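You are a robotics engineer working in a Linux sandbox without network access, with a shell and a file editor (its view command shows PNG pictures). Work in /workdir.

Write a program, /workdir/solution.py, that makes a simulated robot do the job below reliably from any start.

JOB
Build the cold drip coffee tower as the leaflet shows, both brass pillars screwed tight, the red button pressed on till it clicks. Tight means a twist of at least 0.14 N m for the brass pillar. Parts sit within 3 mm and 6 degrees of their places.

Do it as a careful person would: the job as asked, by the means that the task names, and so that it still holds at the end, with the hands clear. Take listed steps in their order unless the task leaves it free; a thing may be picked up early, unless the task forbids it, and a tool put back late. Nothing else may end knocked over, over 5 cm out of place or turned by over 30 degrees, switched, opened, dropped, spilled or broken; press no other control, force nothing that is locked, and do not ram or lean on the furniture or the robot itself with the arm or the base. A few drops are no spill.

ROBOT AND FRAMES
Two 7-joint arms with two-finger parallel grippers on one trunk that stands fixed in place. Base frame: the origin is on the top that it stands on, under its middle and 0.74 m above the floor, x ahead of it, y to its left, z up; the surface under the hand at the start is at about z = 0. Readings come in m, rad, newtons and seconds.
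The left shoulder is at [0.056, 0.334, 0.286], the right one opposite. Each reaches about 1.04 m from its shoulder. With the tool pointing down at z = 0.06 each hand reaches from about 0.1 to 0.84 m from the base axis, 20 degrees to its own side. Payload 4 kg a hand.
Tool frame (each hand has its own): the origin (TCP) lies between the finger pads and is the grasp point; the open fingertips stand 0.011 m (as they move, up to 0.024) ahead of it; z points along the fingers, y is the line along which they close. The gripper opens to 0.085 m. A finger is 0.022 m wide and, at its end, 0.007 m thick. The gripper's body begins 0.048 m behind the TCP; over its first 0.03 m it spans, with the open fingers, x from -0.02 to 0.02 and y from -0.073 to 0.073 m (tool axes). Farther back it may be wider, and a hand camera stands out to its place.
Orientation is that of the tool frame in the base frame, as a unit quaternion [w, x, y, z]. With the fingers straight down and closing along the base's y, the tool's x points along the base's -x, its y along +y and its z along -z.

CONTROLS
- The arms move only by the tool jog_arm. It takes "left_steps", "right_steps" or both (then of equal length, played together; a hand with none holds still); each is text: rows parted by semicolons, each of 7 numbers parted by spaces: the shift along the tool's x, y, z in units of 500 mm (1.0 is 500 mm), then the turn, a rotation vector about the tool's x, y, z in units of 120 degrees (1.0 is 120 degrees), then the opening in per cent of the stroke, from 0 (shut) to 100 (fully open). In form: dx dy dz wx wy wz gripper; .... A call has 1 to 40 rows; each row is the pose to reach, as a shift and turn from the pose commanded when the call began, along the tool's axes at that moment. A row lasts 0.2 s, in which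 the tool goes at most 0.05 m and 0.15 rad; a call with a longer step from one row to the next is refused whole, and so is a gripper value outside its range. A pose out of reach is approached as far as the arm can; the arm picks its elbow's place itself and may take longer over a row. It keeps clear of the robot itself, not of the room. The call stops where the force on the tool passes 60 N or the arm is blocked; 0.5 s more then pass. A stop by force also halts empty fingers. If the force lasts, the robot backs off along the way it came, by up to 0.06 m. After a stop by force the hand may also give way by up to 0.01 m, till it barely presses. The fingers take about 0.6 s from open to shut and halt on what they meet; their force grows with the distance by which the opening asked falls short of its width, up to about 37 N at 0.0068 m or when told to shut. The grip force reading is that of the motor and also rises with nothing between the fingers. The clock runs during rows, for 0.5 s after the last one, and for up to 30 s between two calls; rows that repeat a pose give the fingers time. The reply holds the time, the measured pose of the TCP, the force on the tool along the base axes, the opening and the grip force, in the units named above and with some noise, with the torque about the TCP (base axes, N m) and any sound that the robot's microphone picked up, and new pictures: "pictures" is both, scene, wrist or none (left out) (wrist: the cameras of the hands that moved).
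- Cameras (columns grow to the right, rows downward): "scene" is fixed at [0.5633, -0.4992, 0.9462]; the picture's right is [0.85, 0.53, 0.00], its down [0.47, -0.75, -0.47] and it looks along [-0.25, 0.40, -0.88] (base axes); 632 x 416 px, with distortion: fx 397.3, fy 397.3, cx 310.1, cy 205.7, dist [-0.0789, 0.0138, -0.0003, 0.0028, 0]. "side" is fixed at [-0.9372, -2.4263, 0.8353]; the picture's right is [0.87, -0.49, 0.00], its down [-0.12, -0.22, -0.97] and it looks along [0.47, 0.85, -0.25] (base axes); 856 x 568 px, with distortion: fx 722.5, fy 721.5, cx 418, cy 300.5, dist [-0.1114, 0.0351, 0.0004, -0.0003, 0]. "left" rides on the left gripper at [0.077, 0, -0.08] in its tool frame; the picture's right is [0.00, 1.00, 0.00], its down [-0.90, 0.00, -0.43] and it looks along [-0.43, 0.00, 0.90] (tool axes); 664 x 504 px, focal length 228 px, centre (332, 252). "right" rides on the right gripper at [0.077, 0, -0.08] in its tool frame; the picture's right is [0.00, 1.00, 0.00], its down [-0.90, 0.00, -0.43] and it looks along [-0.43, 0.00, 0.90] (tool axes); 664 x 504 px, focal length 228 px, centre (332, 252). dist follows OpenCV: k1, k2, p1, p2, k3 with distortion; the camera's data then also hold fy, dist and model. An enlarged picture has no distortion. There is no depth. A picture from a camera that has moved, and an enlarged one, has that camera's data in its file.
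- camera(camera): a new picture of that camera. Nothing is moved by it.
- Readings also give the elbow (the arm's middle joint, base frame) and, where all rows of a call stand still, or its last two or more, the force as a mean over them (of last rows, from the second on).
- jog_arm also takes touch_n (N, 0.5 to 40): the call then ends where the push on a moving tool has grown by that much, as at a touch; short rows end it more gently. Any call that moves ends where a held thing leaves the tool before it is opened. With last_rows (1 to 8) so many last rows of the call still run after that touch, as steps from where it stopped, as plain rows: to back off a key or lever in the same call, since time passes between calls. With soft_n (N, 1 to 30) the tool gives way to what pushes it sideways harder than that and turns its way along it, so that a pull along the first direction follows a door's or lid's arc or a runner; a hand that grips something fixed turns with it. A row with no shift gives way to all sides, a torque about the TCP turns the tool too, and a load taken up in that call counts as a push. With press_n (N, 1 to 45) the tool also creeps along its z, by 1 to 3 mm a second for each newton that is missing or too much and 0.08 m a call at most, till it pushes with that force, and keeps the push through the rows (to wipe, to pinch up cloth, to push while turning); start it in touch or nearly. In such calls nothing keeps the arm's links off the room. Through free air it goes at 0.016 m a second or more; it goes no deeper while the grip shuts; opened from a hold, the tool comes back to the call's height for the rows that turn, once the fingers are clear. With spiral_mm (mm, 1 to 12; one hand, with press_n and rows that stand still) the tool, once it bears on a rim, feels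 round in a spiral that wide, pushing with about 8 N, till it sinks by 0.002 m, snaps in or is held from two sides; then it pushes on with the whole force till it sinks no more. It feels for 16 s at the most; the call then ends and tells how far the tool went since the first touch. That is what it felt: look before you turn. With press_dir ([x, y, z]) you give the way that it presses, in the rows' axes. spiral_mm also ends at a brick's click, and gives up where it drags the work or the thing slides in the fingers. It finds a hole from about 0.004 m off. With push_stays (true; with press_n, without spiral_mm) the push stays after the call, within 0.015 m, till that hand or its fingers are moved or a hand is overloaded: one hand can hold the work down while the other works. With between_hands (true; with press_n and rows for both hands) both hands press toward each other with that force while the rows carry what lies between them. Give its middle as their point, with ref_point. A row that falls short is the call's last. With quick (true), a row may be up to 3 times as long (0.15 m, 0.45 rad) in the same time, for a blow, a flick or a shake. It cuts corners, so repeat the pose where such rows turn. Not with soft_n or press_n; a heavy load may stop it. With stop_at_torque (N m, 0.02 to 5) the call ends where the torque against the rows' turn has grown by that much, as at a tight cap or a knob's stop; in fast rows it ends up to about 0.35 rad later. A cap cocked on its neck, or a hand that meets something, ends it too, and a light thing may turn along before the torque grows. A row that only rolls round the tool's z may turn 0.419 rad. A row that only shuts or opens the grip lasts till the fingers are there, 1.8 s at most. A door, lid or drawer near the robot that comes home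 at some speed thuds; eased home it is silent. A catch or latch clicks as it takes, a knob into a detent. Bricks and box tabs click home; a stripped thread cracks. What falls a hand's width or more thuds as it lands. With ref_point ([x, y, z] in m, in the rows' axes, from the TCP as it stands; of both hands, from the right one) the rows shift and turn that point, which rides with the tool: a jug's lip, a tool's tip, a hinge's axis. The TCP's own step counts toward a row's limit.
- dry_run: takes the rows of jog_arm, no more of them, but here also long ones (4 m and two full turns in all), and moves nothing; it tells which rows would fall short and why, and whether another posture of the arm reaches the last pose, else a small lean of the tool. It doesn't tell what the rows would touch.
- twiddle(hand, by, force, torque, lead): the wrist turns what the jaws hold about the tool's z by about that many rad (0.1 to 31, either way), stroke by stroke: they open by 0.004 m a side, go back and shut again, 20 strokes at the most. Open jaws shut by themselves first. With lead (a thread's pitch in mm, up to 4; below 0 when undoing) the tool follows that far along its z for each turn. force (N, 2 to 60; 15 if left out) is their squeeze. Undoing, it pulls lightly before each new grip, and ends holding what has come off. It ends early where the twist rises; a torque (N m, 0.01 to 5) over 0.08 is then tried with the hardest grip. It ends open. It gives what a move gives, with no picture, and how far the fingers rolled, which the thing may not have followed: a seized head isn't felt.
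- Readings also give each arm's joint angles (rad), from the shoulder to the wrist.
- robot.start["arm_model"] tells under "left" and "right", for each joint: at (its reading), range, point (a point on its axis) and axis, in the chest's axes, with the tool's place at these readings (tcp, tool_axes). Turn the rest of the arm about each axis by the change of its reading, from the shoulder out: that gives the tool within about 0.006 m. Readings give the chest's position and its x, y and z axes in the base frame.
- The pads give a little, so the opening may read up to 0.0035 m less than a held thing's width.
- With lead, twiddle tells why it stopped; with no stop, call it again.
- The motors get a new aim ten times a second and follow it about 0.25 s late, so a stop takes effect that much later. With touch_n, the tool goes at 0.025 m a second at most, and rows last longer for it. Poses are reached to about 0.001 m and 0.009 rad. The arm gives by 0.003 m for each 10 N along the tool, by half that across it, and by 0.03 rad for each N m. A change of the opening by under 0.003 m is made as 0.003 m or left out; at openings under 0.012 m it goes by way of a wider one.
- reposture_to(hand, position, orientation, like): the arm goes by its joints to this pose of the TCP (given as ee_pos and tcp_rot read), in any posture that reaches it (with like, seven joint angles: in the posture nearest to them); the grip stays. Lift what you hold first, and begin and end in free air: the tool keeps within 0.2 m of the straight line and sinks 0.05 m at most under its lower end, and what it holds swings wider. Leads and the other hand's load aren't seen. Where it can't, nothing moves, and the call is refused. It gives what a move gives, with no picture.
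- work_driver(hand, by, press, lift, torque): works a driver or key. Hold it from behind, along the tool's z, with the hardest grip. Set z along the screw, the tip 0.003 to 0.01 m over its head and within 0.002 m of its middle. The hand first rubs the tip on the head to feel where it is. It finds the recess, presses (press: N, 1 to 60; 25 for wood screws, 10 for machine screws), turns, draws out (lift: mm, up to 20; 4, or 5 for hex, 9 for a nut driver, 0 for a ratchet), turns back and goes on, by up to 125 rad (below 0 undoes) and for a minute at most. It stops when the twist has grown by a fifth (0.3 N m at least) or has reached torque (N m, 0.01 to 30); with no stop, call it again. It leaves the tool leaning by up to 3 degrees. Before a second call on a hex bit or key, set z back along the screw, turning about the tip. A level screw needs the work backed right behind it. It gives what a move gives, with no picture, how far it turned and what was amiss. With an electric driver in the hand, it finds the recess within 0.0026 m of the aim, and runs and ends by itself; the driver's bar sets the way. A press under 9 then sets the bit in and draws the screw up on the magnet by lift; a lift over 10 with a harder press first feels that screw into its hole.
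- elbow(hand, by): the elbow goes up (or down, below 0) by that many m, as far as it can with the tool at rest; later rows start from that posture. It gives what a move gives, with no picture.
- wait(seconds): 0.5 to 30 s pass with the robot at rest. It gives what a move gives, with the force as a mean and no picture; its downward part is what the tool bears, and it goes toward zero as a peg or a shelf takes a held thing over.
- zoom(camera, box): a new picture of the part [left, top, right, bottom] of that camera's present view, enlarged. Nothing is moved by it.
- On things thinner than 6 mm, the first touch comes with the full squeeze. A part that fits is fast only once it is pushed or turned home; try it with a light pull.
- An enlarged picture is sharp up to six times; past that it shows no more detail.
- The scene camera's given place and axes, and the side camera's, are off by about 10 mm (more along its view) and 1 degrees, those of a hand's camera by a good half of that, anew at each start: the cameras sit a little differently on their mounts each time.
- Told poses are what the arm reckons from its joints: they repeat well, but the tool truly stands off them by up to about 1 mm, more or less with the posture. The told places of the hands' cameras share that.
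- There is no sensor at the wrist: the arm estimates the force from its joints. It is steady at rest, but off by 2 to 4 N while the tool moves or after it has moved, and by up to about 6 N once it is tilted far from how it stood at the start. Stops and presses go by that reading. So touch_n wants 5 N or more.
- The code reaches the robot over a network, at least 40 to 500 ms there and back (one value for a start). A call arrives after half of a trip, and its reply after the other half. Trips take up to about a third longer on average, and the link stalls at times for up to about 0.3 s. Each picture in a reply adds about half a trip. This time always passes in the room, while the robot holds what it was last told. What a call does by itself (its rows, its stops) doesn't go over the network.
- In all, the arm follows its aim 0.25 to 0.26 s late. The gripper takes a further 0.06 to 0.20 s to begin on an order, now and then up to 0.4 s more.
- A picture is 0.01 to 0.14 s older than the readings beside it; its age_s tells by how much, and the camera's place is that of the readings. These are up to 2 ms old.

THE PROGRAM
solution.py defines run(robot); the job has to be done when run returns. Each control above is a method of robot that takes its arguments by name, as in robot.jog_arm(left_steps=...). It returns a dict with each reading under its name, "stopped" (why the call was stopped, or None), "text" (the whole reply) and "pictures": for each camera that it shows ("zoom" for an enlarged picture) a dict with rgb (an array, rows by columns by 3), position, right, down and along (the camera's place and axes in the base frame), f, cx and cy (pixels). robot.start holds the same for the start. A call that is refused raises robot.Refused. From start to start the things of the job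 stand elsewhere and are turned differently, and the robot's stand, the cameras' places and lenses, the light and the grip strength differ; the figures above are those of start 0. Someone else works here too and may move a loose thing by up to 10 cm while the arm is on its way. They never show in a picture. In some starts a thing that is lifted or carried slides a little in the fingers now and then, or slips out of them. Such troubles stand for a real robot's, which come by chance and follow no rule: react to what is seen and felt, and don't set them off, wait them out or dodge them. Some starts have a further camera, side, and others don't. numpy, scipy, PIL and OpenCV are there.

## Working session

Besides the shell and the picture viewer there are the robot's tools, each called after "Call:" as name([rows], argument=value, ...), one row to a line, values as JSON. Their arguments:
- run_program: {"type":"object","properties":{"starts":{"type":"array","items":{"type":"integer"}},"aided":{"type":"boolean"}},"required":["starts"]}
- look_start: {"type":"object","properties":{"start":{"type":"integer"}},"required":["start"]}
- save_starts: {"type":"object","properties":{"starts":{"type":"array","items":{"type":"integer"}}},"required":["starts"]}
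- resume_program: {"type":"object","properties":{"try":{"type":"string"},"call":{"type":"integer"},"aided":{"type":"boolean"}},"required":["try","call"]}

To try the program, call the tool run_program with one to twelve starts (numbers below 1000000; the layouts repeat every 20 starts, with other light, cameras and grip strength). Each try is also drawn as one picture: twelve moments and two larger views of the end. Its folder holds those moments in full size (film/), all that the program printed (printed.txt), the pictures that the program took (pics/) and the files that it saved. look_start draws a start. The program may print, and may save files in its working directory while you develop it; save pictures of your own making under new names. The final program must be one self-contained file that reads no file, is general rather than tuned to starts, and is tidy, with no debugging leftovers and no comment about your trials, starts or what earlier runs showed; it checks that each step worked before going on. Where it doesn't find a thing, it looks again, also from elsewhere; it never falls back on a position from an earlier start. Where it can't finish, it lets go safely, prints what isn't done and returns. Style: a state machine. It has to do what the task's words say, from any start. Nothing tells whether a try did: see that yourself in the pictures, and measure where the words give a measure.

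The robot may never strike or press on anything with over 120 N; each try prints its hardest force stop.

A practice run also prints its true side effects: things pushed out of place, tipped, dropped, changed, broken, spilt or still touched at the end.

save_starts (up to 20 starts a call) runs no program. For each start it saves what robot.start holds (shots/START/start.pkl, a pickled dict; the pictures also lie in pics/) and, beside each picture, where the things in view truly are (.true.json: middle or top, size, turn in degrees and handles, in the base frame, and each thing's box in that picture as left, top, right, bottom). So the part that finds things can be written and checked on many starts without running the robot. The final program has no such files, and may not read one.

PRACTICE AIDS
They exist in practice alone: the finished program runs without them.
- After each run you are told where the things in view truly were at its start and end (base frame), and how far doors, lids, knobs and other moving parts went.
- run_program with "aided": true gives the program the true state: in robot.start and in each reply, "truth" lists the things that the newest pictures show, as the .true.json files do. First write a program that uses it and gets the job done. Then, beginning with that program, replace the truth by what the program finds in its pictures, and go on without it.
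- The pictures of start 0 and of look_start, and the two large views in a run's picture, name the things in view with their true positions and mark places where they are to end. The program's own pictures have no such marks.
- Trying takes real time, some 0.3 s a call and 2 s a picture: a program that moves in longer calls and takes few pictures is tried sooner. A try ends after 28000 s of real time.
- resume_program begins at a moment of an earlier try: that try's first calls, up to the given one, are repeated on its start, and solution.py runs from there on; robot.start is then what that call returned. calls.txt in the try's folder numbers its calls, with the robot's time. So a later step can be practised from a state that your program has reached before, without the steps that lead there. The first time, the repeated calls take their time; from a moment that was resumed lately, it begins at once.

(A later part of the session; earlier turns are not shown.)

```bash
cd /workdir && cat src/f_search.py src/e_fit.py
```

```text
# ------------------------------------------------------------ finding things

SUPPORTS = ("mat", "socket", "ring")
BOARD_TILTS = [*(EX * roll for roll in np.radians(np.arange(-40, 41, 10))), *(EY * pitch for pitch in (-0.12, 0.12))]
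ROBOT_FEET = np.array([(0.06, 0.33), (0, 0), (0.06, -0.33)])


def nearest_views(views, thing, count):
    """The views that show the thing largest."""
    views = [view for view in views if view.camera.local(thing.middle)[2] > 0.03 and view.shows(
        view.project(thing.middle), -thing.shape.size / view.pixel_size(thing.middle))]
    return sorted(views, key=lambda view: norm(view.camera.p - thing.middle) / view.f
                  * (1 + view.hides(thing.middle) + ~view.shows(view.project(thing.middle))))[:count]


def likeliest(found):
    """The best of some pairs of a thing and its evidence."""
    return max(found, key=lambda each: each[1], default=(None, 0))


def merit(edges, colour, seen):
    return edges * np.sqrt(np.clip(colour / 0.6, 0, 1)) * np.minimum(seen / 0.55, 1)


def evidence(thing, views, others=(), focus=None):
    """How surely (0 to 1) the views show the thing where it is thought to be, by its edges and colour."""
    edges, colours, seen = 0.0, [], [1e-6]
    for view in views:
        eye = thing.pose.local(view.camera.p)
        points, _, _, weights = thing.shape.edges(eye)
        whole = weights[norm(points - focus[0]) < focus[1]].sum() if focus else weights.sum()
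        points, tangents, weights = seen_edges(view, thing, others, focus)
        if len(points) > 3:
            uv, normals = image_normals(view, thing.pose.apply(points), tangents @ thing.pose.R.T)
            tensor = view.edge_tensor(max(1, 0.3 * MM / view.pixel_size(thing.middle)))
            edges += edge_response(tensor, uv[None], normals)[0] @ weights / whole
            seen.append(weights.sum() / whole)
        skin = thing.pose.apply(thing.shape.skin(eye))
        skin = skin[in_sight(view, skin, others) > 0.5]
        if len(skin):
            colours.extend(likeness(sample(view.tones, view.project(skin)[None])[0], COLOURS[thing.kind]))
    return merit(edges / sum(seen), np.mean(colours or [0.3]), max(seen))


class Search:
    """Looks in some views for a thing of one kind, among the things that are known already.

    A fallen thing may lie any way up. With a level it rests at that height, else on the table or a mat.
    """

    def __init__(self, kind, views, others, fallen=False, level=None):
        self.kind, self.shape, self.views, self.others = kind, SHAPES[kind], views, others
        self.fallen, self.level = fallen, level
        self.step = float(np.clip(0.1 * self.shape.radius + 0.0015, 0.002, 0.012))
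        blocks = [block for other in others if other.kind not in SUPPORTS
                  for block in map(other.pose.apply, other.shape.clouds) if block[:, 2].max() > (level or 0) + 3 * MM]
        self.maps = {}
        for view in views:
            unexplained = np.float32((view.free == FAR) & (view.depth_before(blocks) == FAR))
            unexplained = cv2.erode(unexplained, np.ones((5, 5)))
            unexplained[[0, -1]], unexplained[:, [0, -1]] = 0, 0
            self.maps[view] = np.uint8(255 * cv2.merge([unexplained, unexplained * likeness(view.tones, COLOURS[kind])]))

    def best(self, low, high):
        """The likeliest thing between two corners of the table, and its evidence."""
        return likeliest(each for each in map(self.near, self._guesses(low, high)) if self._vacant(each[0].middle))

    def _attitudes(self, tilted):
        """The ways in which the thing may be turned."""
        if not self.shape.round:
            spins = np.radians([-3, 0, 3] if self.kind in ("leaflet", "mat") else np.arange(0, 180, 7.5))
            return [turn(UP * spin) @ turn(-EY * np.pi / 3 * (self.kind == "leaflet")) for spin in spins]
        tilts = [(0.0, 1)] + [(0.28, 8), (0.52, 12)][:(tilted and self.shape.radius > 0.02) * (1 + self.fallen)]
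        if self.fallen:
            tilts += [(tilt, 1 + int(np.sin(tilt) * 450 * self.shape.size + 8 * (tilt < 3)))
                      for tilt in self.shape.fallen_tilts()]
        return [turn(heading(angle) * tilt) for tilt, count in tilts for angle in 2 * np.pi * np.arange(count) / count]

    def _guesses(self, low, high):
        """The few places where a coarse scan makes the thing likeliest."""
        grid = ground_grid(low, high, self.step)
        colour = np.zeros(grid.shape[:2] + (2,), np.float32)
        for view in self.views:
            for height in (0.2, 0.6):
                uv = view.project(grid + UP * ((self.level or 0.006) + height * self.shape.height))
                colour += sample(self.maps[view], uv) / np.float32(255)
        colour = cv2.blur(colour[:, :, 1] / (colour[:, :, 0] + 0.5), (3, 3))
        likely = (cv2.dilate(np.uint8(colour > 0.15), np.ones((7, 7))) > 0) & self._vacant(grid)
        scored = []
        for i, j in np.ndindex(*-(-np.array(likely.shape) // 16)):
            tile = np.s_[16 * i:16 * i + 16, 16 * j:16 * j + 16]
            if likely[tile].any():
                scored += [self._scan(axes, grid[tile][likely[tile]], self.step, 3) for axes in self._attitudes(False)]
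        guesses = []
        for thing, _ in sorted(scored, key=lambda each: -each[1]):
            if len(guesses) < 4 and all(norm(thing.middle - other.middle) > 4 * self.step for other in guesses):
                guesses.append(thing)
        return guesses

    def near(self, guess):
        """The guess after a finer scan and a fit, and its evidence."""
        near = ground_grid((-3 * self.step,) * 2, (3 * self.step,) * 2, self.step / 2).reshape(-1, 3)
        rests = [turn(UP * guess.pose.yaw) @ turn(tilt) for tilt in BOARD_TILTS] if self.fallen else [guess.pose.R]
        attitudes = self._attitudes(True) if self.shape.round else [
            turn(UP * spin) @ rest for spin in np.radians([-4, -2, 0, 2, 4]) for rest in rests]
        scored = [self._scan(axes, near + guess.middle * [1, 1, 0], self.step / 2, 4) for axes in attitudes]
        found = []
        for thing, score in sorted(scored, key=lambda each: -each[1] - 0.05 * (each[0].pose.tilt < 0.01))[:2]:
            views = nearest_views(self.views, thing, 4)
            leaning = (self.shape.round or self.fallen) and thing.pose.tilt > 0.01
            free = leaning or self.fallen
            leeway = leeway_of([self.step / 2, self.step / 2, 0.004 if free else 0.001], 0.1 * free,
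                               0.03 * (not self.shape.round))
            thing = fit(thing, views, leeway, self.others)
            found.append((thing, evidence(thing, views, self.others) - 0.03 * leaning))
        return likeliest(found)

    def _scan(self, axes, places, step, view_count):
        """The best of the places (of its middle, seen from above) for the thing turned that way, and its merit."""
        thing = Thing(self.kind, Pose(-axes @ self.shape.middle, axes))
        level = self.level or support_height(self.others, places, self.kind)[:, None]
        shifts = places + UP * (level - thing.bottom)
        centre = shifts.mean(axis=0)
        edges, seen, colour = 0.0, [np.full(len(shifts), 1e-6)], np.zeros((len(shifts), 2))
        for view in nearest_views(self.views, thing.at(thing.pose.moved(centre)), view_count):
            eye = thing.pose.local(view.camera.p - centre)
            points, tangents, _, weights = (some(rows, 90) for rows in self.shape.edges(eye))
            points, skin = thing.pose.apply(points), thing.pose.apply(some(self.shape.skin(eye), 20))
            normals = image_normals(view, points + centre, tangents @ axes.T)[1]
            uv = view.project(np.concatenate([points, skin]) + shifts[:, None])
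            shown = sample(self.maps[view], uv) / np.float32(255)
            weights = shown[:, :len(points), 0] * weights / weights.sum()
            tensor = view.edge_tensor(max(1, 0.5 * step / view.pixel_size(centre)))
            edges += np.sum(edge_response(tensor, uv[:, :len(points)], normals) * weights, axis=1)
            seen.append(weights.sum(axis=1))
            colour += shown[:, len(points):].sum(axis=1)
        merits = merit(edges / sum(seen), colour[:, 1] / (colour[:, 0] + 1), np.max(seen, axis=0))
        return thing.at(thing.pose.moved(shifts[np.argmax(merits)])), merits.max()

    def _vacant(self, places):
        """Whether the thing's middle can be at each of the places, for all the other things."""
        vacant = np.all(norm(places[..., None, :2] - ROBOT_FEET) > 0.055, axis=-1) | (self.kind in ("leaflet", "mat"))
        for other in self.others:
            if self.level and (other.top < self.level + MM or other.kind == "base"):
                continue
            if other.kind == self.kind or other.kind not in SUPPORTS and other.pose.tilt < 0.5:
                vacant &= other.shape.outside(other.pose.local(places)) > min(0.3 * self.shape.radius, 0.02)
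        return vacant


def support_height(things, places, kind):
    """The height at which a thing of that kind rests at each of the places."""
    height = np.zeros(len(places))
    for mat in things:
        if mat.kind == "mat" != kind:
            on_it = np.all(np.abs(mat.pose.local(places))[:, :2] < mat.shape.bodies[0].half[:2], axis=1)
            height[on_it] = mat.shape.height + 0.008 * (kind in ("coaster", "deck"))
    return height


def table_bounds(views):
    """The corners of the wooden top."""
    grid = ground_grid((-0.06, -0.8), (0.9, 0.9), 0.01)
    wooden, seen = np.zeros((2,) + grid.shape[:2])
    for view in views:
        uv = view.project(grid)
        shown = view.shows(uv) & ~view.hides(grid)
        wooden, seen = wooden + shown * likeness(sample(view.tones, uv), WOOD), seen + shown
    wooden = cv2.morphologyEx(np.uint8(wooden > 0.35 * seen + 0.01), cv2.MORPH_OPEN, np.ones((3, 3))) > 0
    x, y = grid[wooden.sum(axis=1) > 10, 0, 0], grid[0, wooden.sum(axis=0) > 10, 1]
    return np.array([x.min(), y.min()]), np.array([x.max(), y.max()])


# ------------------------------------------------------------- fitting shapes

SIZE_ERROR = 0.4 * MM


class Thing:
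    """A shape at a pose."""

    def __init__(self, kind, pose):
        self.kind, self.shape, self.pose = kind, SHAPES[kind], pose

    @property
    def middle(self):
        return self.pose.apply(self.shape.middle)

    @property
    def bottom(self):
        return self.pose.apply(self.shape.points)[:, 2].min()

    @property
    def top(self):
        return self.pose.apply(self.shape.points)[:, 2].max()

    def at(self, pose):
        return Thing(self.kind, pose)

    def covers(self, points, eye):
        """Which of the points this thing hides from the eye."""
        rays, middle = eye - points, self.middle - points
        along = np.clip(np.sum(middle * rays, axis=1) / np.sum(rays * rays, axis=1), 0, 1)
        near = norm(middle - along[:, None] * rays) < self.shape.size
        if near.any():
            near[near] = self.shape.blocks(self.pose.local(points[near]), self.pose.local(eye))
        return near


def in_sight(view, points, others):
    """For each point: 1 in plain sight, less behind glass, 0 where it is hidden or out of the picture."""
    sight = 1.0 * (view.shows(view.project(points)) & ~view.hides(points))
    for other in others:
        sight[other.covers(points, view.camera.p)] *= 0.2 * other.shape.clear
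    return sight


def seen_edges(view, thing, others=(), focus=None):
    """The thing's edges that the view should show, in the thing's frame: points, tangents, weights.

    A focus is a point of the thing and a radius; edges beyond it are left out.
    """
    points, tangents, outward, weights = thing.shape.edges(thing.pose.local(view.camera.p))
    weights = weights * in_sight(view, thing.pose.apply(points + 0.3 * MM * outward), others)
    if focus:
        weights = weights * (norm(points - focus[0]) < focus[1])
    return points[weights > 0], tangents[weights > 0], weights[weights > 0]


def snap(thing, views, leeway, others, focus):
    """The shift (in units of the leeway) at which the thing's edges show best, and the step of that search."""
    spans = np.maximum(norm(leeway[:3, :3].T), 1e-9)
    step = max(spans.max() / 5, 0.4 * MM)
    grid = np.meshgrid(*[np.arange(-int(2.2 * span / step), int(2.2 * span / step) + 1) * step / span for span in spans])
    grid = np.stack(grid, axis=-1).reshape(-1, 3)
    score = -0.008 * np.sum(grid ** 2, axis=1)
    for view in views:
        points, tangents, weights = (some(rows, 150) for rows in seen_edges(view, thing, others, focus))
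        if len(points) > 3:
            points = thing.pose.apply(points)
            normals = image_normals(view, points, tangents @ thing.pose.R.T)[1]
            tensor = view.edge_tensor(max(1, 0.5 * step / view.pixel_size(points[0])))
            responses = [edge_response(tensor, view.project(points + shifts[:, None]), normals) @ weights
                         for shifts in np.array_split(grid @ leeway[:3, :3].T, 1 + len(grid) // 500)]
            score += np.concatenate(responses) / (weights.sum() + 10)
    return grid[np.argmax(score)], step


def fit(thing, views, leeway, others=(), focus=None):
    """The thing, moved so that its edges lie on those of the pictures.

    The leeway's columns are the moves (shift, then turn about its middle) that its pose is likely off by.
    The thing may also look a little larger or smaller than its shape says.
    """
    def placed(amounts):
        change = leeway @ amounts
        return thing.at(thing.pose.turned(change[3:], thing.middle).moved(change[:3]))

    shift, step = snap(thing, views, leeway, others, focus)
    moved = np.append(shift, np.zeros(3))
    pixels = [view.pixel_size(thing.middle) for view in views]
    finest = max(1.3 * min(pixels), 0.3 * MM)
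    widest = max(1.5 * step, thing.shape.size * norm(leeway[3:].T).max(), finest)
    for width in np.append(np.geomspace(widest, finest, 4), finest):
        A, b, now = np.eye(7), np.append(-moved, 0), placed(moved)
        pull = b.copy()
        for view, pixel in zip(views, pixels):
            points, tangents, weights = seen_edges(view, now, others, focus)
            if len(points) < 4:
                continue
            points, span = now.pose.apply(points), max(width / pixel, 1.3)
            uv, normals = image_normals(view, points, tangents @ now.pose.R.T)
            found, plain = find_edges(view, uv, normals, span)
            J, swelling = edge_jacobian(view, points, normals, now.middle), points - points.mean(axis=0)
            J = np.column_stack([J @ leeway, np.sum(J[:, :3] * swelling, axis=1) * SIZE_ERROR / norm(swelling).mean()])
            noise = np.hypot(0.5 * span, 0.3 * MM / pixel) * np.sqrt(1 + weights @ plain / 40)
            change = np.zeros(7)
            for _ in range(3):
                trust = weights * plain / (1 + ((found - J @ change) / (0.4 * span)) ** 2) / noise ** 2
                here = J.T @ (J * trust[:, None]), J.T @ (trust * found)
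                change = np.linalg.solve(np.eye(7) + here[0], here[1] + pull)
            A, b = A + here[0], b + here[1]
        moved = moved + np.linalg.solve(A, b)[:6]
    return placed(moved)


def leeway_of(shift, tilt=0.0, spin=0.0, axes=np.eye(3), lever=np.zeros(3)):
    """The leeway of a pose: shifts (m) along the axes, turns (rad) about the first two and the third.

    The lever leads from the point about which the thing turns to its middle.
    """
    leeway = np.kron(np.eye(2), axes) * np.concatenate([np.broadcast_to(shift, 3), np.broadcast_to(tilt, 2), [spin]])
    leeway[:3, 3:] = np.cross(leeway[3:, 3:].T, lever).T
    return leeway
```

```bash
cd /workdir && cat src/g_arm.py src/h_room.py; cat dev/tail_drop.py; cat /tmp/dropcfg.py
```

```text
# ---------------------------------------------------------------------- arms

ROW_SHIFT, ROW_TURN, ROWS_A_CALL = 0.045, 0.14, 40
PICTURE = np.array([664.0, 504.0])
LINK_RADIUS = 0.055
TOUCH = 7.0
FELL_SHORT = "it fell short"
TRUNK = np.array([(0, 0, 0.03), (0.04, 0, 0.085), (-0.07, 0, 0.085)] + [(-0.03 * i, 0, 0.1 + 0.1 * i) for i in range(6)])


class Trouble(Exception):
    """Something did not go as it was meant to."""


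class Slip(Trouble):
    """The held thing has left the fingers."""


def link_balls(joints):
    """Middles of balls along the upper arm and the forearm, for the joints' points of one or more postures."""
    shares = np.linspace(0, 1, 8)[:, None]
    return np.concatenate([joints[..., a, None, :] * (1 - shares) + joints[..., b, None, :] * shares
                           for a, b in ((1, 3), (3, 5))], axis=-2)


class Arm:
    """One arm with its hand and camera: what it reads, what it holds and how it is moved."""

    def __init__(self, robot, side):
        start = robot.start
        self.robot, self.side, self.outward = robot, side, EY if side == "left" else -EY
        self.chain = Chain(start["arm_model"][side], Pose(start["chest position"], np.transpose(start["chest axes"])))
        self.column = self.chain.shoulder * [1, 1, 0] + UP * np.linspace(0, self.chain.shoulder[2], 8)[:, None]
        self.other, self.load, self.slid, self.mount, self.gain, self.heard = None, None, 0.0, Pose(), 1.0, ""
        self.camera_offsets = np.zeros((0, 7))
        self.take_in(start)
        self.aim, self.asked = self.pose, FULL_OPENING

    def take_in(self, reply):
        reading = {key[len(self.side) + 1:]: value for key, value in reply.items() if key.startswith(self.side)}
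        w, x, y, z = reading["tcp_rot"]
        self.pose = Pose(reading["ee_pos"], Rotation.from_quat([x, y, z, w]).as_matrix())
        self.posture, self.opening = np.array(reading["joint angles"]), reading["grip_width"]
        self.heard += reply.get("heard", "")

    @property
    def held(self):
        """The load, where it is in the room."""
        return self.load.at(self.pose * self.load.pose)

    @property
    def slack(self):
        """The room to leave under the load, should it slide."""
        return max(0.025, GRIPS[self.load.kind].span - self.slid)

    @property
    def holding(self):
        """Whether something keeps the fingers from closing as far as they were asked to."""
        return self.opening > self.asked + 0.8 * MM

    @property
    def joints(self):
        return self.chain.forward(self.posture[None])[0][0]

    def line(self, start, end, step=ROW_SHIFT, posture=None):
        """Poses along a straight move; from a given posture, the hand turns the way that its wrist has room."""
        swings = [shortest_turn(-UP, pose.axis) for pose in (start, end)]
        first, last = (Pose(R=swing.T @ pose.R @ POINTING_DOWN).yaw for swing, pose in zip(swings, (start, end)))
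        swing, change, spin = turn_vector(swings[0]), np.subtract(*map(turn_vector, swings[::-1])), wrap(last - first)
        if posture is not None:
            a, b = (pose.p - self.chain.hand * pose.axis - self.chain.shoulder for pose in (start, end))
            sense = -self.outward[1]
            wrist = posture[6] + sense * (spin - np.arctan2(b[1], b[0]) + np.arctan2(a[1], a[0]))
            spin += sense * (wrap(wrist) - wrist)
        count = int(max(norm(end.p - start.p) / step, (norm(change) + abs(spin)) / ROW_TURN)) + 1
        return [Pose(start.p + share * (end.p - start.p), turn(swing + share * change) @ tool_axes(first + share * spin))
                for share in np.arange(1, count + 1) / count]

    def jog(self, poses, opening=None, **options):
        """Goes through the poses, a row each. Returns why the robot stopped before their end, if it did."""
        self.asked = self.asked if opening is None else float(np.clip(opening, 0, FULL_OPENING))
        for i in range(0, len(poses), ROWS_A_CALL):
            start, part = self.aim, poses[i:i + ROWS_A_CALL]
            rows = [(*start.local(pose.p) / 0.5, *turn_vector(start.R.T @ pose.R) / np.radians(120),
                     100 * self.asked / FULL_OPENING) for pose in part]
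            steps = ";".join(" ".join(f"{number:.6f}" for number in row) for row in rows)
            stop = self.command(self.robot.jog_arm, **{f"{self.side}_steps": steps}, **options)
            if stop and "row's line" in stop:
                self.aim = min(part, key=lambda pose: norm(pose.p - self.pose.p))
                along = unit(part[-1].p - start.p)
                self.aim = self.aim.moved(along * (along @ (self.pose.p - self.aim.p)))
            if stop or "press_n" in options:
                return stop
            off, turned = self.pose.p - part[-1].p, turn_vector(self.pose.R @ part[-1].R.T)
            if norm(off) > 0.008 or norm(turned) > 0.06:
                return FELL_SHORT
            trust = min(0.3 + 2 * norm(part[-1].p - start.p), 0.7)
            self.aim = part[-1].turned(trust * turned).moved(trust * off)
        return None

    def command(self, control, **arguments):
        """Calls one of the robot's controls and goes on from where that leaves the hand."""
        reply = control(**arguments)
        self.take_in(reply)
        self.aim = self.pose
        if self.load and ("left the tool" in (reply["stopped"] or "") or not self.holding):
            raise Slip(f"the {self.load.kind} slipped out of the fingers")
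        return reply["stopped"]

    def travel(self, poses, opening=None, **options):
        """Goes through the poses in free air."""
        stop = self.jog(poses, opening, **options)
        if stop == FELL_SHORT and norm(self.pose.p - poses[-1].p) < 0.025:
            stop = self.jog(self.line(self.aim, poses[-1], 0.015), **options)
        if stop:
            raise Trouble(f"the {self.side} arm stopped: {stop}")

    def go(self, goal, opening=None, step=ROW_SHIFT, **options):
        self.travel(self.line(self.aim, goal, step), opening, **options)

    def settle(self, goal, step=0.02, **options):
        """Goes to a pose nearby, and again while the arm misses it by more than its usual play."""
        for _ in range(4):
            self.go(goal, step=step, **options)
            if norm((goal.p - self.pose.p)[:2]) < 0.8 * MM and norm(turn_vector(self.pose.R.T @ goal.R)) < 0.009:
                break

    def lower(self, height, step=0.002, touch=TOUCH):
        """Goes straight down until the TCP is at a height. Tells whether the hand met something before."""
        return bool(self.jog(self.line(self.aim, self.aim.lifted(height - self.aim.p[2]), step), touch_n=touch))

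    def grip(self, opening):
        self.jog([self.aim], opening)

    def blocks(self):
        """Convex blocks that cover the arm, without its hand."""
        ball = 0.9 * LINK_RADIUS * unit(np.array(list(np.ndindex(3, 3, 3))) - 1.0)
        return [middle + ball for middle in (*self.column, *link_balls(self.joints))]

    def calibrate_camera(self):
        """Learns where the camera sits and how it renders colours. The hand has to be open."""
        pictures = [self.picture(), self.picture(PICTURE * [0.5, 0.75], 2)]
        self.mount, _ = calibrate([View(picture, opening=self.opening) for picture in pictures])
        self.gain = white_balance(View(pictures[0], self.mount, self.opening))

    def picture(self, middle=PICTURE / 2, times=1):
        if times > 1:
            half = PICTURE / 2 / times
            middle = np.clip(middle, half, PICTURE - half)
            box = [float(edge) for edge in (*(middle - half), *(middle + half))]
            picture = self.robot.zoom(camera=self.side, box=box)["pictures"]["zoom"]
        else:
            picture = self.robot.camera(camera=self.side)["pictures"][self.side]
        return {**picture, "position": self.camera_place(picture["position"])}

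    def camera_place(self, told):
        """The camera's told place, less its steady offsets (along the tool's and the base's axes) from the tool's."""
        axes = np.hstack([self.pose.R, np.eye(3)])
        rows = np.vstack([self.camera_offsets, np.column_stack([axes, told - self.pose.apply(HAND_CAMERA.p)])])
        self.camera_offsets = rows
        return told - axes @ np.linalg.lstsq(rows[:, :6], rows[:, 6], rcond=0.05)[0]

    def look(self, point=None, radius=None, load=True):
        """A new view: the whole one, or an enlarged one of a ball round a point. With load, that counts as in the way."""
        if point is None:
            picture = self.picture()
        else:
            seen = (self.pose * HAND_CAMERA * self.mount).local(point)
            depth = max(seen[2], 0.03)
            picture = self.picture(PICTURE / 2 + 228 * seen[:2] / depth, min(6, 1.1 * depth ** 2 / norm(seen) / radius))
        other_hand = self.other.pose.apply(box_corners(*hand_boxes(self.other.opening)))
        trunk = TRUNK[:, None] + box_corners(np.zeros((1, 3)), np.full((1, 3), 0.045))
        view = View(picture, self.mount, self.opening, self.gain, [*self.blocks(), *self.other.blocks(), *other_hand, *trunk])
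        return view.masked(self.held) if load and self.load else view


# ------------------------------------------------------------------ planning

TRAVEL_HEIGHT = 0.13
TRAVEL_GAP = 0.015
JOINT_MARGIN = 0.04
HUBS = (0.38, 0.2), (0.45, 0.0), (0.47, 0.33)


class Way(NamedTuple):
    """Rows that the arm can follow, with the pose and the posture in which they leave it."""
    rows: list
    pose: Pose
    posture: np.ndarray


def backward(pose):
    """The shift along the fingers that takes the hand one unit higher."""
    return pose.axis / min(pose.axis[2], -0.5)


class Room:
    """All that one arm has to keep clear of, and the ways between it."""

    def __init__(self, arm, things, walls, alone=False):
        self.arm, self.things, self.walls = arm, things, walls
        other = arm.other
        hand = other.pose.apply([(0, -0.035, -0.01), (0, 0.035, -0.01), (0, -0.04, -0.06), (0, 0.04, -0.06),
                                 (0.06, 0, -0.11), (0.03, 0, -0.16), (0, 0, -0.11), (0, 0, -0.21), (0, 0, -0.26)])
        self.balls = np.concatenate([TRUNK, other.column, *([] if alone else [link_balls(other.joints), hand])])
        solid = [thing.pose.apply(thing.shape.points) for thing in things if thing.kind != "mat"]
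        balls = np.concatenate([self.balls, arm.column])
        self.points = np.concatenate([balls, *solid])
        self.radii = LINK_RADIUS * (np.arange(len(self.points)) < len(balls))
        self.tree, self.ball_tree = cKDTree(np.concatenate([[(0, 0, -1)], *solid])), cKDTree(self.balls)
        self._departures = {}

    def gap(self, pose, opening, load=None, floor=-1.0):
        """How far the hand at a pose keeps from all above the floor, but for the table and the mats.

        A load counts too, with the room that it would take if it slid down in the fingers.
        """
        middles, halves = hand_boxes(opening)
        points = pose.local(self.points)
        near = np.all(np.abs(points - (0.025, 0, -0.14)) < (0.11, 0.12, 0.25) + self.radii[:, None], axis=1)
        near &= self.points[:, 2] + self.radii > floor
        beyond = np.abs(points[near].T[:, None] - middles.T[:, :, None]) - halves.T[:, :, None]
        beyond[0, -2:], beyond[1, -2:] = norm(points[near, :2]) - halves[-2:, :1], -1
        gaps = (np.sqrt(np.sum(np.maximum(beyond, 0) ** 2, axis=0)) + np.minimum(beyond.max(axis=0), 0)).min(axis=0)
        gap = (gaps - self.radii[near]).min(initial=0.03)
        for slide in (0, self.arm.slack) if load else ():
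            points = (pose * load.pose).lifted(-slide).local(self.points) - load.shape.middle
            gap = min(gap, (np.maximum(load.shape.outside(points), np.abs(points[:, 2]) - load.shape.middle[2])
                            - self.radii).min())
        return min(gap, (self.walls - hand_corners(pose, opening)[:, :2]).min())

    def headroom(self, pose, opening):
        """How far the hand at a pose keeps above the table and the mats."""
        corners = hand_corners(pose, opening)
        return (corners[:, 2] - support_height(self.things, corners, "hand")).min()

    def links_free(self, postures):
        """Whether the arm's links keep clear of all, for each of the postures."""
        links = link_balls(self.arm.chain.forward(postures)[0])[:, 2:]
        gaps = [self.tree.query(links, distance_upper_bound=0.1)[0], (self.walls - links[..., :2]).min(axis=2),
                links[..., 2], self.ball_tree.query(links)[0] - LINK_RADIUS]
        return np.min(gaps, axis=(0, 2)) > LINK_RADIUS + 0.025

    def raise_elbow(self):
        """Brings the elbow, which drifts as the arm works, back up as far as there is room."""
        arm = self.arm
        postures = arm.chain.rising(arm.posture)
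        free = self.links_free(postures)
        heights = arm.chain.forward(postures)[0][np.cumsum(~free & (np.cumsum(free) > 0)) == 0, 3, 2]
        if heights[-1] > heights[0] + 0.012:
            arm.command(arm.robot.elbow, hand=arm.side, by=float(heights[-1] - heights[0]))

    def reaches(self, pose):
        postures = self.arm.chain.postures(pose)
        return len(postures) and self.links_free(postures).any()

    def extend(self, way, end, opening=None, least=TRAVEL_GAP):
        """The way, led on straight to a pose; None unless the arm has room for that.

        With an opening, the hand too has to keep the least gap, or the one that it sets out with.
        """
        if way is None or norm(end.p - way.pose.p) + norm(end.R - way.pose.R).sum() < 1e-6:
            return way
        chain, leg = self.arm.chain, self.arm.line(way.pose, end, 0.04, way.posture)
        postures = chain.follow(way.posture, leg)
        if postures is None or chain.margin(postures).min() < min(JOINT_MARGIN, chain.margin(way.posture) - 0.005):
            return None
        if not self.links_free(postures)[2 * (not way.rows):].all():
            return None
        if opening is not None:
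            least = min(least, self.least_gap(way.pose, opening))
            if any(self.gap(pose, opening, self.arm.load) <= least for pose in leg):
                return None
        return Way([*way.rows, *way.rows[-1:], *leg], end, postures[-1])

    def least_gap(self, pose, opening):
        """The gap to keep near a pose: the usual one, or what the pose itself leaves."""
        return min(TRAVEL_GAP, self.gap(pose, opening, self.arm.load) - MM)

    def travel_height(self, pose):
        """The height at which the hand, turned as at a pose, and its load pass over all loose things."""
        load = self.arm.load
        return TRAVEL_HEIGHT + max(0.025, pose.p[2] - load.at(pose * load.pose).bottom if load else 0)

    def departures(self, opening, detour):
        """The ways up from where the hand is, the lowest first; with a detour, they lead on to an open place."""
        if (opening, detour) not in self._departures:
            arm, start = self.arm, self.arm.aim
            here, low = Way([], start, arm.posture), self.travel_height(start)
            if detour:
                hubs = [Pose(x * EX + y * arm.outward + UP * z, start.R) for z in (low + 0.04, low + 0.16) for x, y in HUBS]
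                firsts = [*self.departures(opening, False), here]
                ways = [next(filter(None, (self.extend(way, hub, opening) for way in firsts)), None) for hub in hubs]
            else:
                rises = dict.fromkeys(max(0, height - start.p[2]) for height in (*np.arange(low, 0.46, 0.05), low - 0.025))
                ways = [self.extend(here, start.lifted(rise), opening)
                        or self.extend(here, start.moved(backward(start) * rise), opening) for rise in rises]
            self._departures[opening, detour] = [way for way in ways if way and self.gap(way.pose, opening, arm.load) > MM]
        return self._departures[opening, detour]

    def route(self, goals):
        """The first of the goals to which a way is free, by its number, and the rows that lead there; or None.

        A goal is a pose, the hand's opening on the way, and the poses to which the arm has to go on from there.
        """
        goals = [(i, *goal) for i, goal in enumerate(goals)]
        for first, detour in itertools.product(range(0, len(goals), 6), (False, True)):
            for i, goal, opening, onward in goals[first:first + 6]:
                least = self.least_gap(goal, opening)
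                for way in self.departures(opening, detour):
                    if detour:
                        way = self.extend(way, Pose(way.pose.p, goal.R), opening)
                    height = way and max(way.pose.p[2] * (not detour or way.pose.p[2] > 0.25), self.travel_height(goal))
                    for pose in (goal.lifted(max(0, height - goal.p[2])), goal) if way else ():
                        way = self.extend(way, pose, opening, least)
                    if functools.reduce(self.extend, onward, way):
                        return i, way.rows or [goal]
        return None
# ======== dev only: forced drops ========
import random, os
_NAMES={'coaster':'coaster','carafe':'glass carafe','collar':'collar','deck':'deck','finial':'finial','chamber':'chamber','filter':'filter','spreader':'spreader','seat':'seat','rod':'rod','tank':'water tank','lid':'lid','pillar':'brass pillar','button':'button'}
_SKIP={'coaster':['carafe','collar'],'carafe':['collar'],'chamber':['filter','spreader'],'seat':['rod','tank','lid','button'],'rod':['lid','button'],'tank':['lid','button'],'lid':['button']}
_D=dict(step=None,row=None,state=None,truth=[],dropped=False); _get=Rec.__getattr__
def _getattr(s,n):
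    g=_get(s,n)
    def f(**k):
        b=_B[0]; hit=False
        if n=='jog_arm' and b.arm.load and _D['row'] is not None and _D['state'] in('pick','carry') and b.arm.side+'_steps' in k:
            key=b.arm.side+'_steps'; rows=[r.split() for r in k[key].split(';')]
            if isinstance(_D['row'],float) and _D['state']=='carry': _D['row']=int(_D['row']*len(rows))
            if isinstance(_D['row'],int):
                if _D['row']<len(rows):
                    i=_D['row']; rows=(rows+rows[-1:]*2)[:min(40,i+3)]
                    rows=[r if j<i else r[:6]+[str(min(100,(b.arm.opening+.008)/FULL_OPENING*100))] for j,r in enumerate(rows)]
                    k={**k,key:';'.join(' '.join(r) for r in rows)}; hit=True; _D['row']=None; _D['dropped']=True
                else: _D['row']-=len(rows)
        o=g(**k)
        if hit: o={**o,'stopped':'the held thing left the tool'}; log(f'  DROP {b.step.name} #{s.n} {_D["state"]} row {i} at {_mm(o[b.arm.side+"_ee_pos"])}')
        if o.get('truth') and b.step and n in('zoom','camera'):
            t=[(tuple(np.round(np.array(t['centre'])*1000).astype(int).tolist()),t.get('tilt'),t.get('yaw')) for t in o['truth'] if _NAMES[b.step.kind] in t['name'] and 'centre' in t]
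            if t and t!=_D['truth'] and _D['dropped'] and not b.arm.load: log('  TRUTH',t)
            _D['truth']=t or _D['truth']
        return o
    return f
Rec.__getattr__=_getattr
def _dstate(name):
    g=getattr(Builder,name)
    def f(b):
        global STEPS
        _D['state']=name
        if name=='finish' and b.step and b.step.name not in b.scene.tower:
            log('OUTCOME',b.step.name,'FAILED',_D['truth'])
            if b.step.kind not in('deck','pillar'):
                STEPS=tuple(s for s in STEPS if s is not b.step and s.name not in _SKIP.get(b.step.name,()))
                if b.arm.load:
                    try: b.set_down()
                    except Trouble: b.arm.load=None; b.arm.grip(FULL_OPENING)
                b.tries=-1; b.scene.lost_at=None; b.step=None; _D['step']=None
                return State.CHOOSE
        o=g(b)
        if name=='choose' and b.step is not _D['step']:
            if _D['step']: log('OUTCOME',_D['step'].name,'ok' if _D['dropped'] else 'plain')
            _D.update(step=b.step,dropped=False,truth=[],row=None if random.random()>DROP.get(b.step.kind,DROP['*']) else random.randint(1,6) if random.random()<.55 else random.random())
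        return o
    setattr(Builder,name,f)
for _s in State:
    if _s is not State.DONE: _dstate(_s.name.lower())
DROP={'*':1.0,'deck':.8,'pillar':.7}
```

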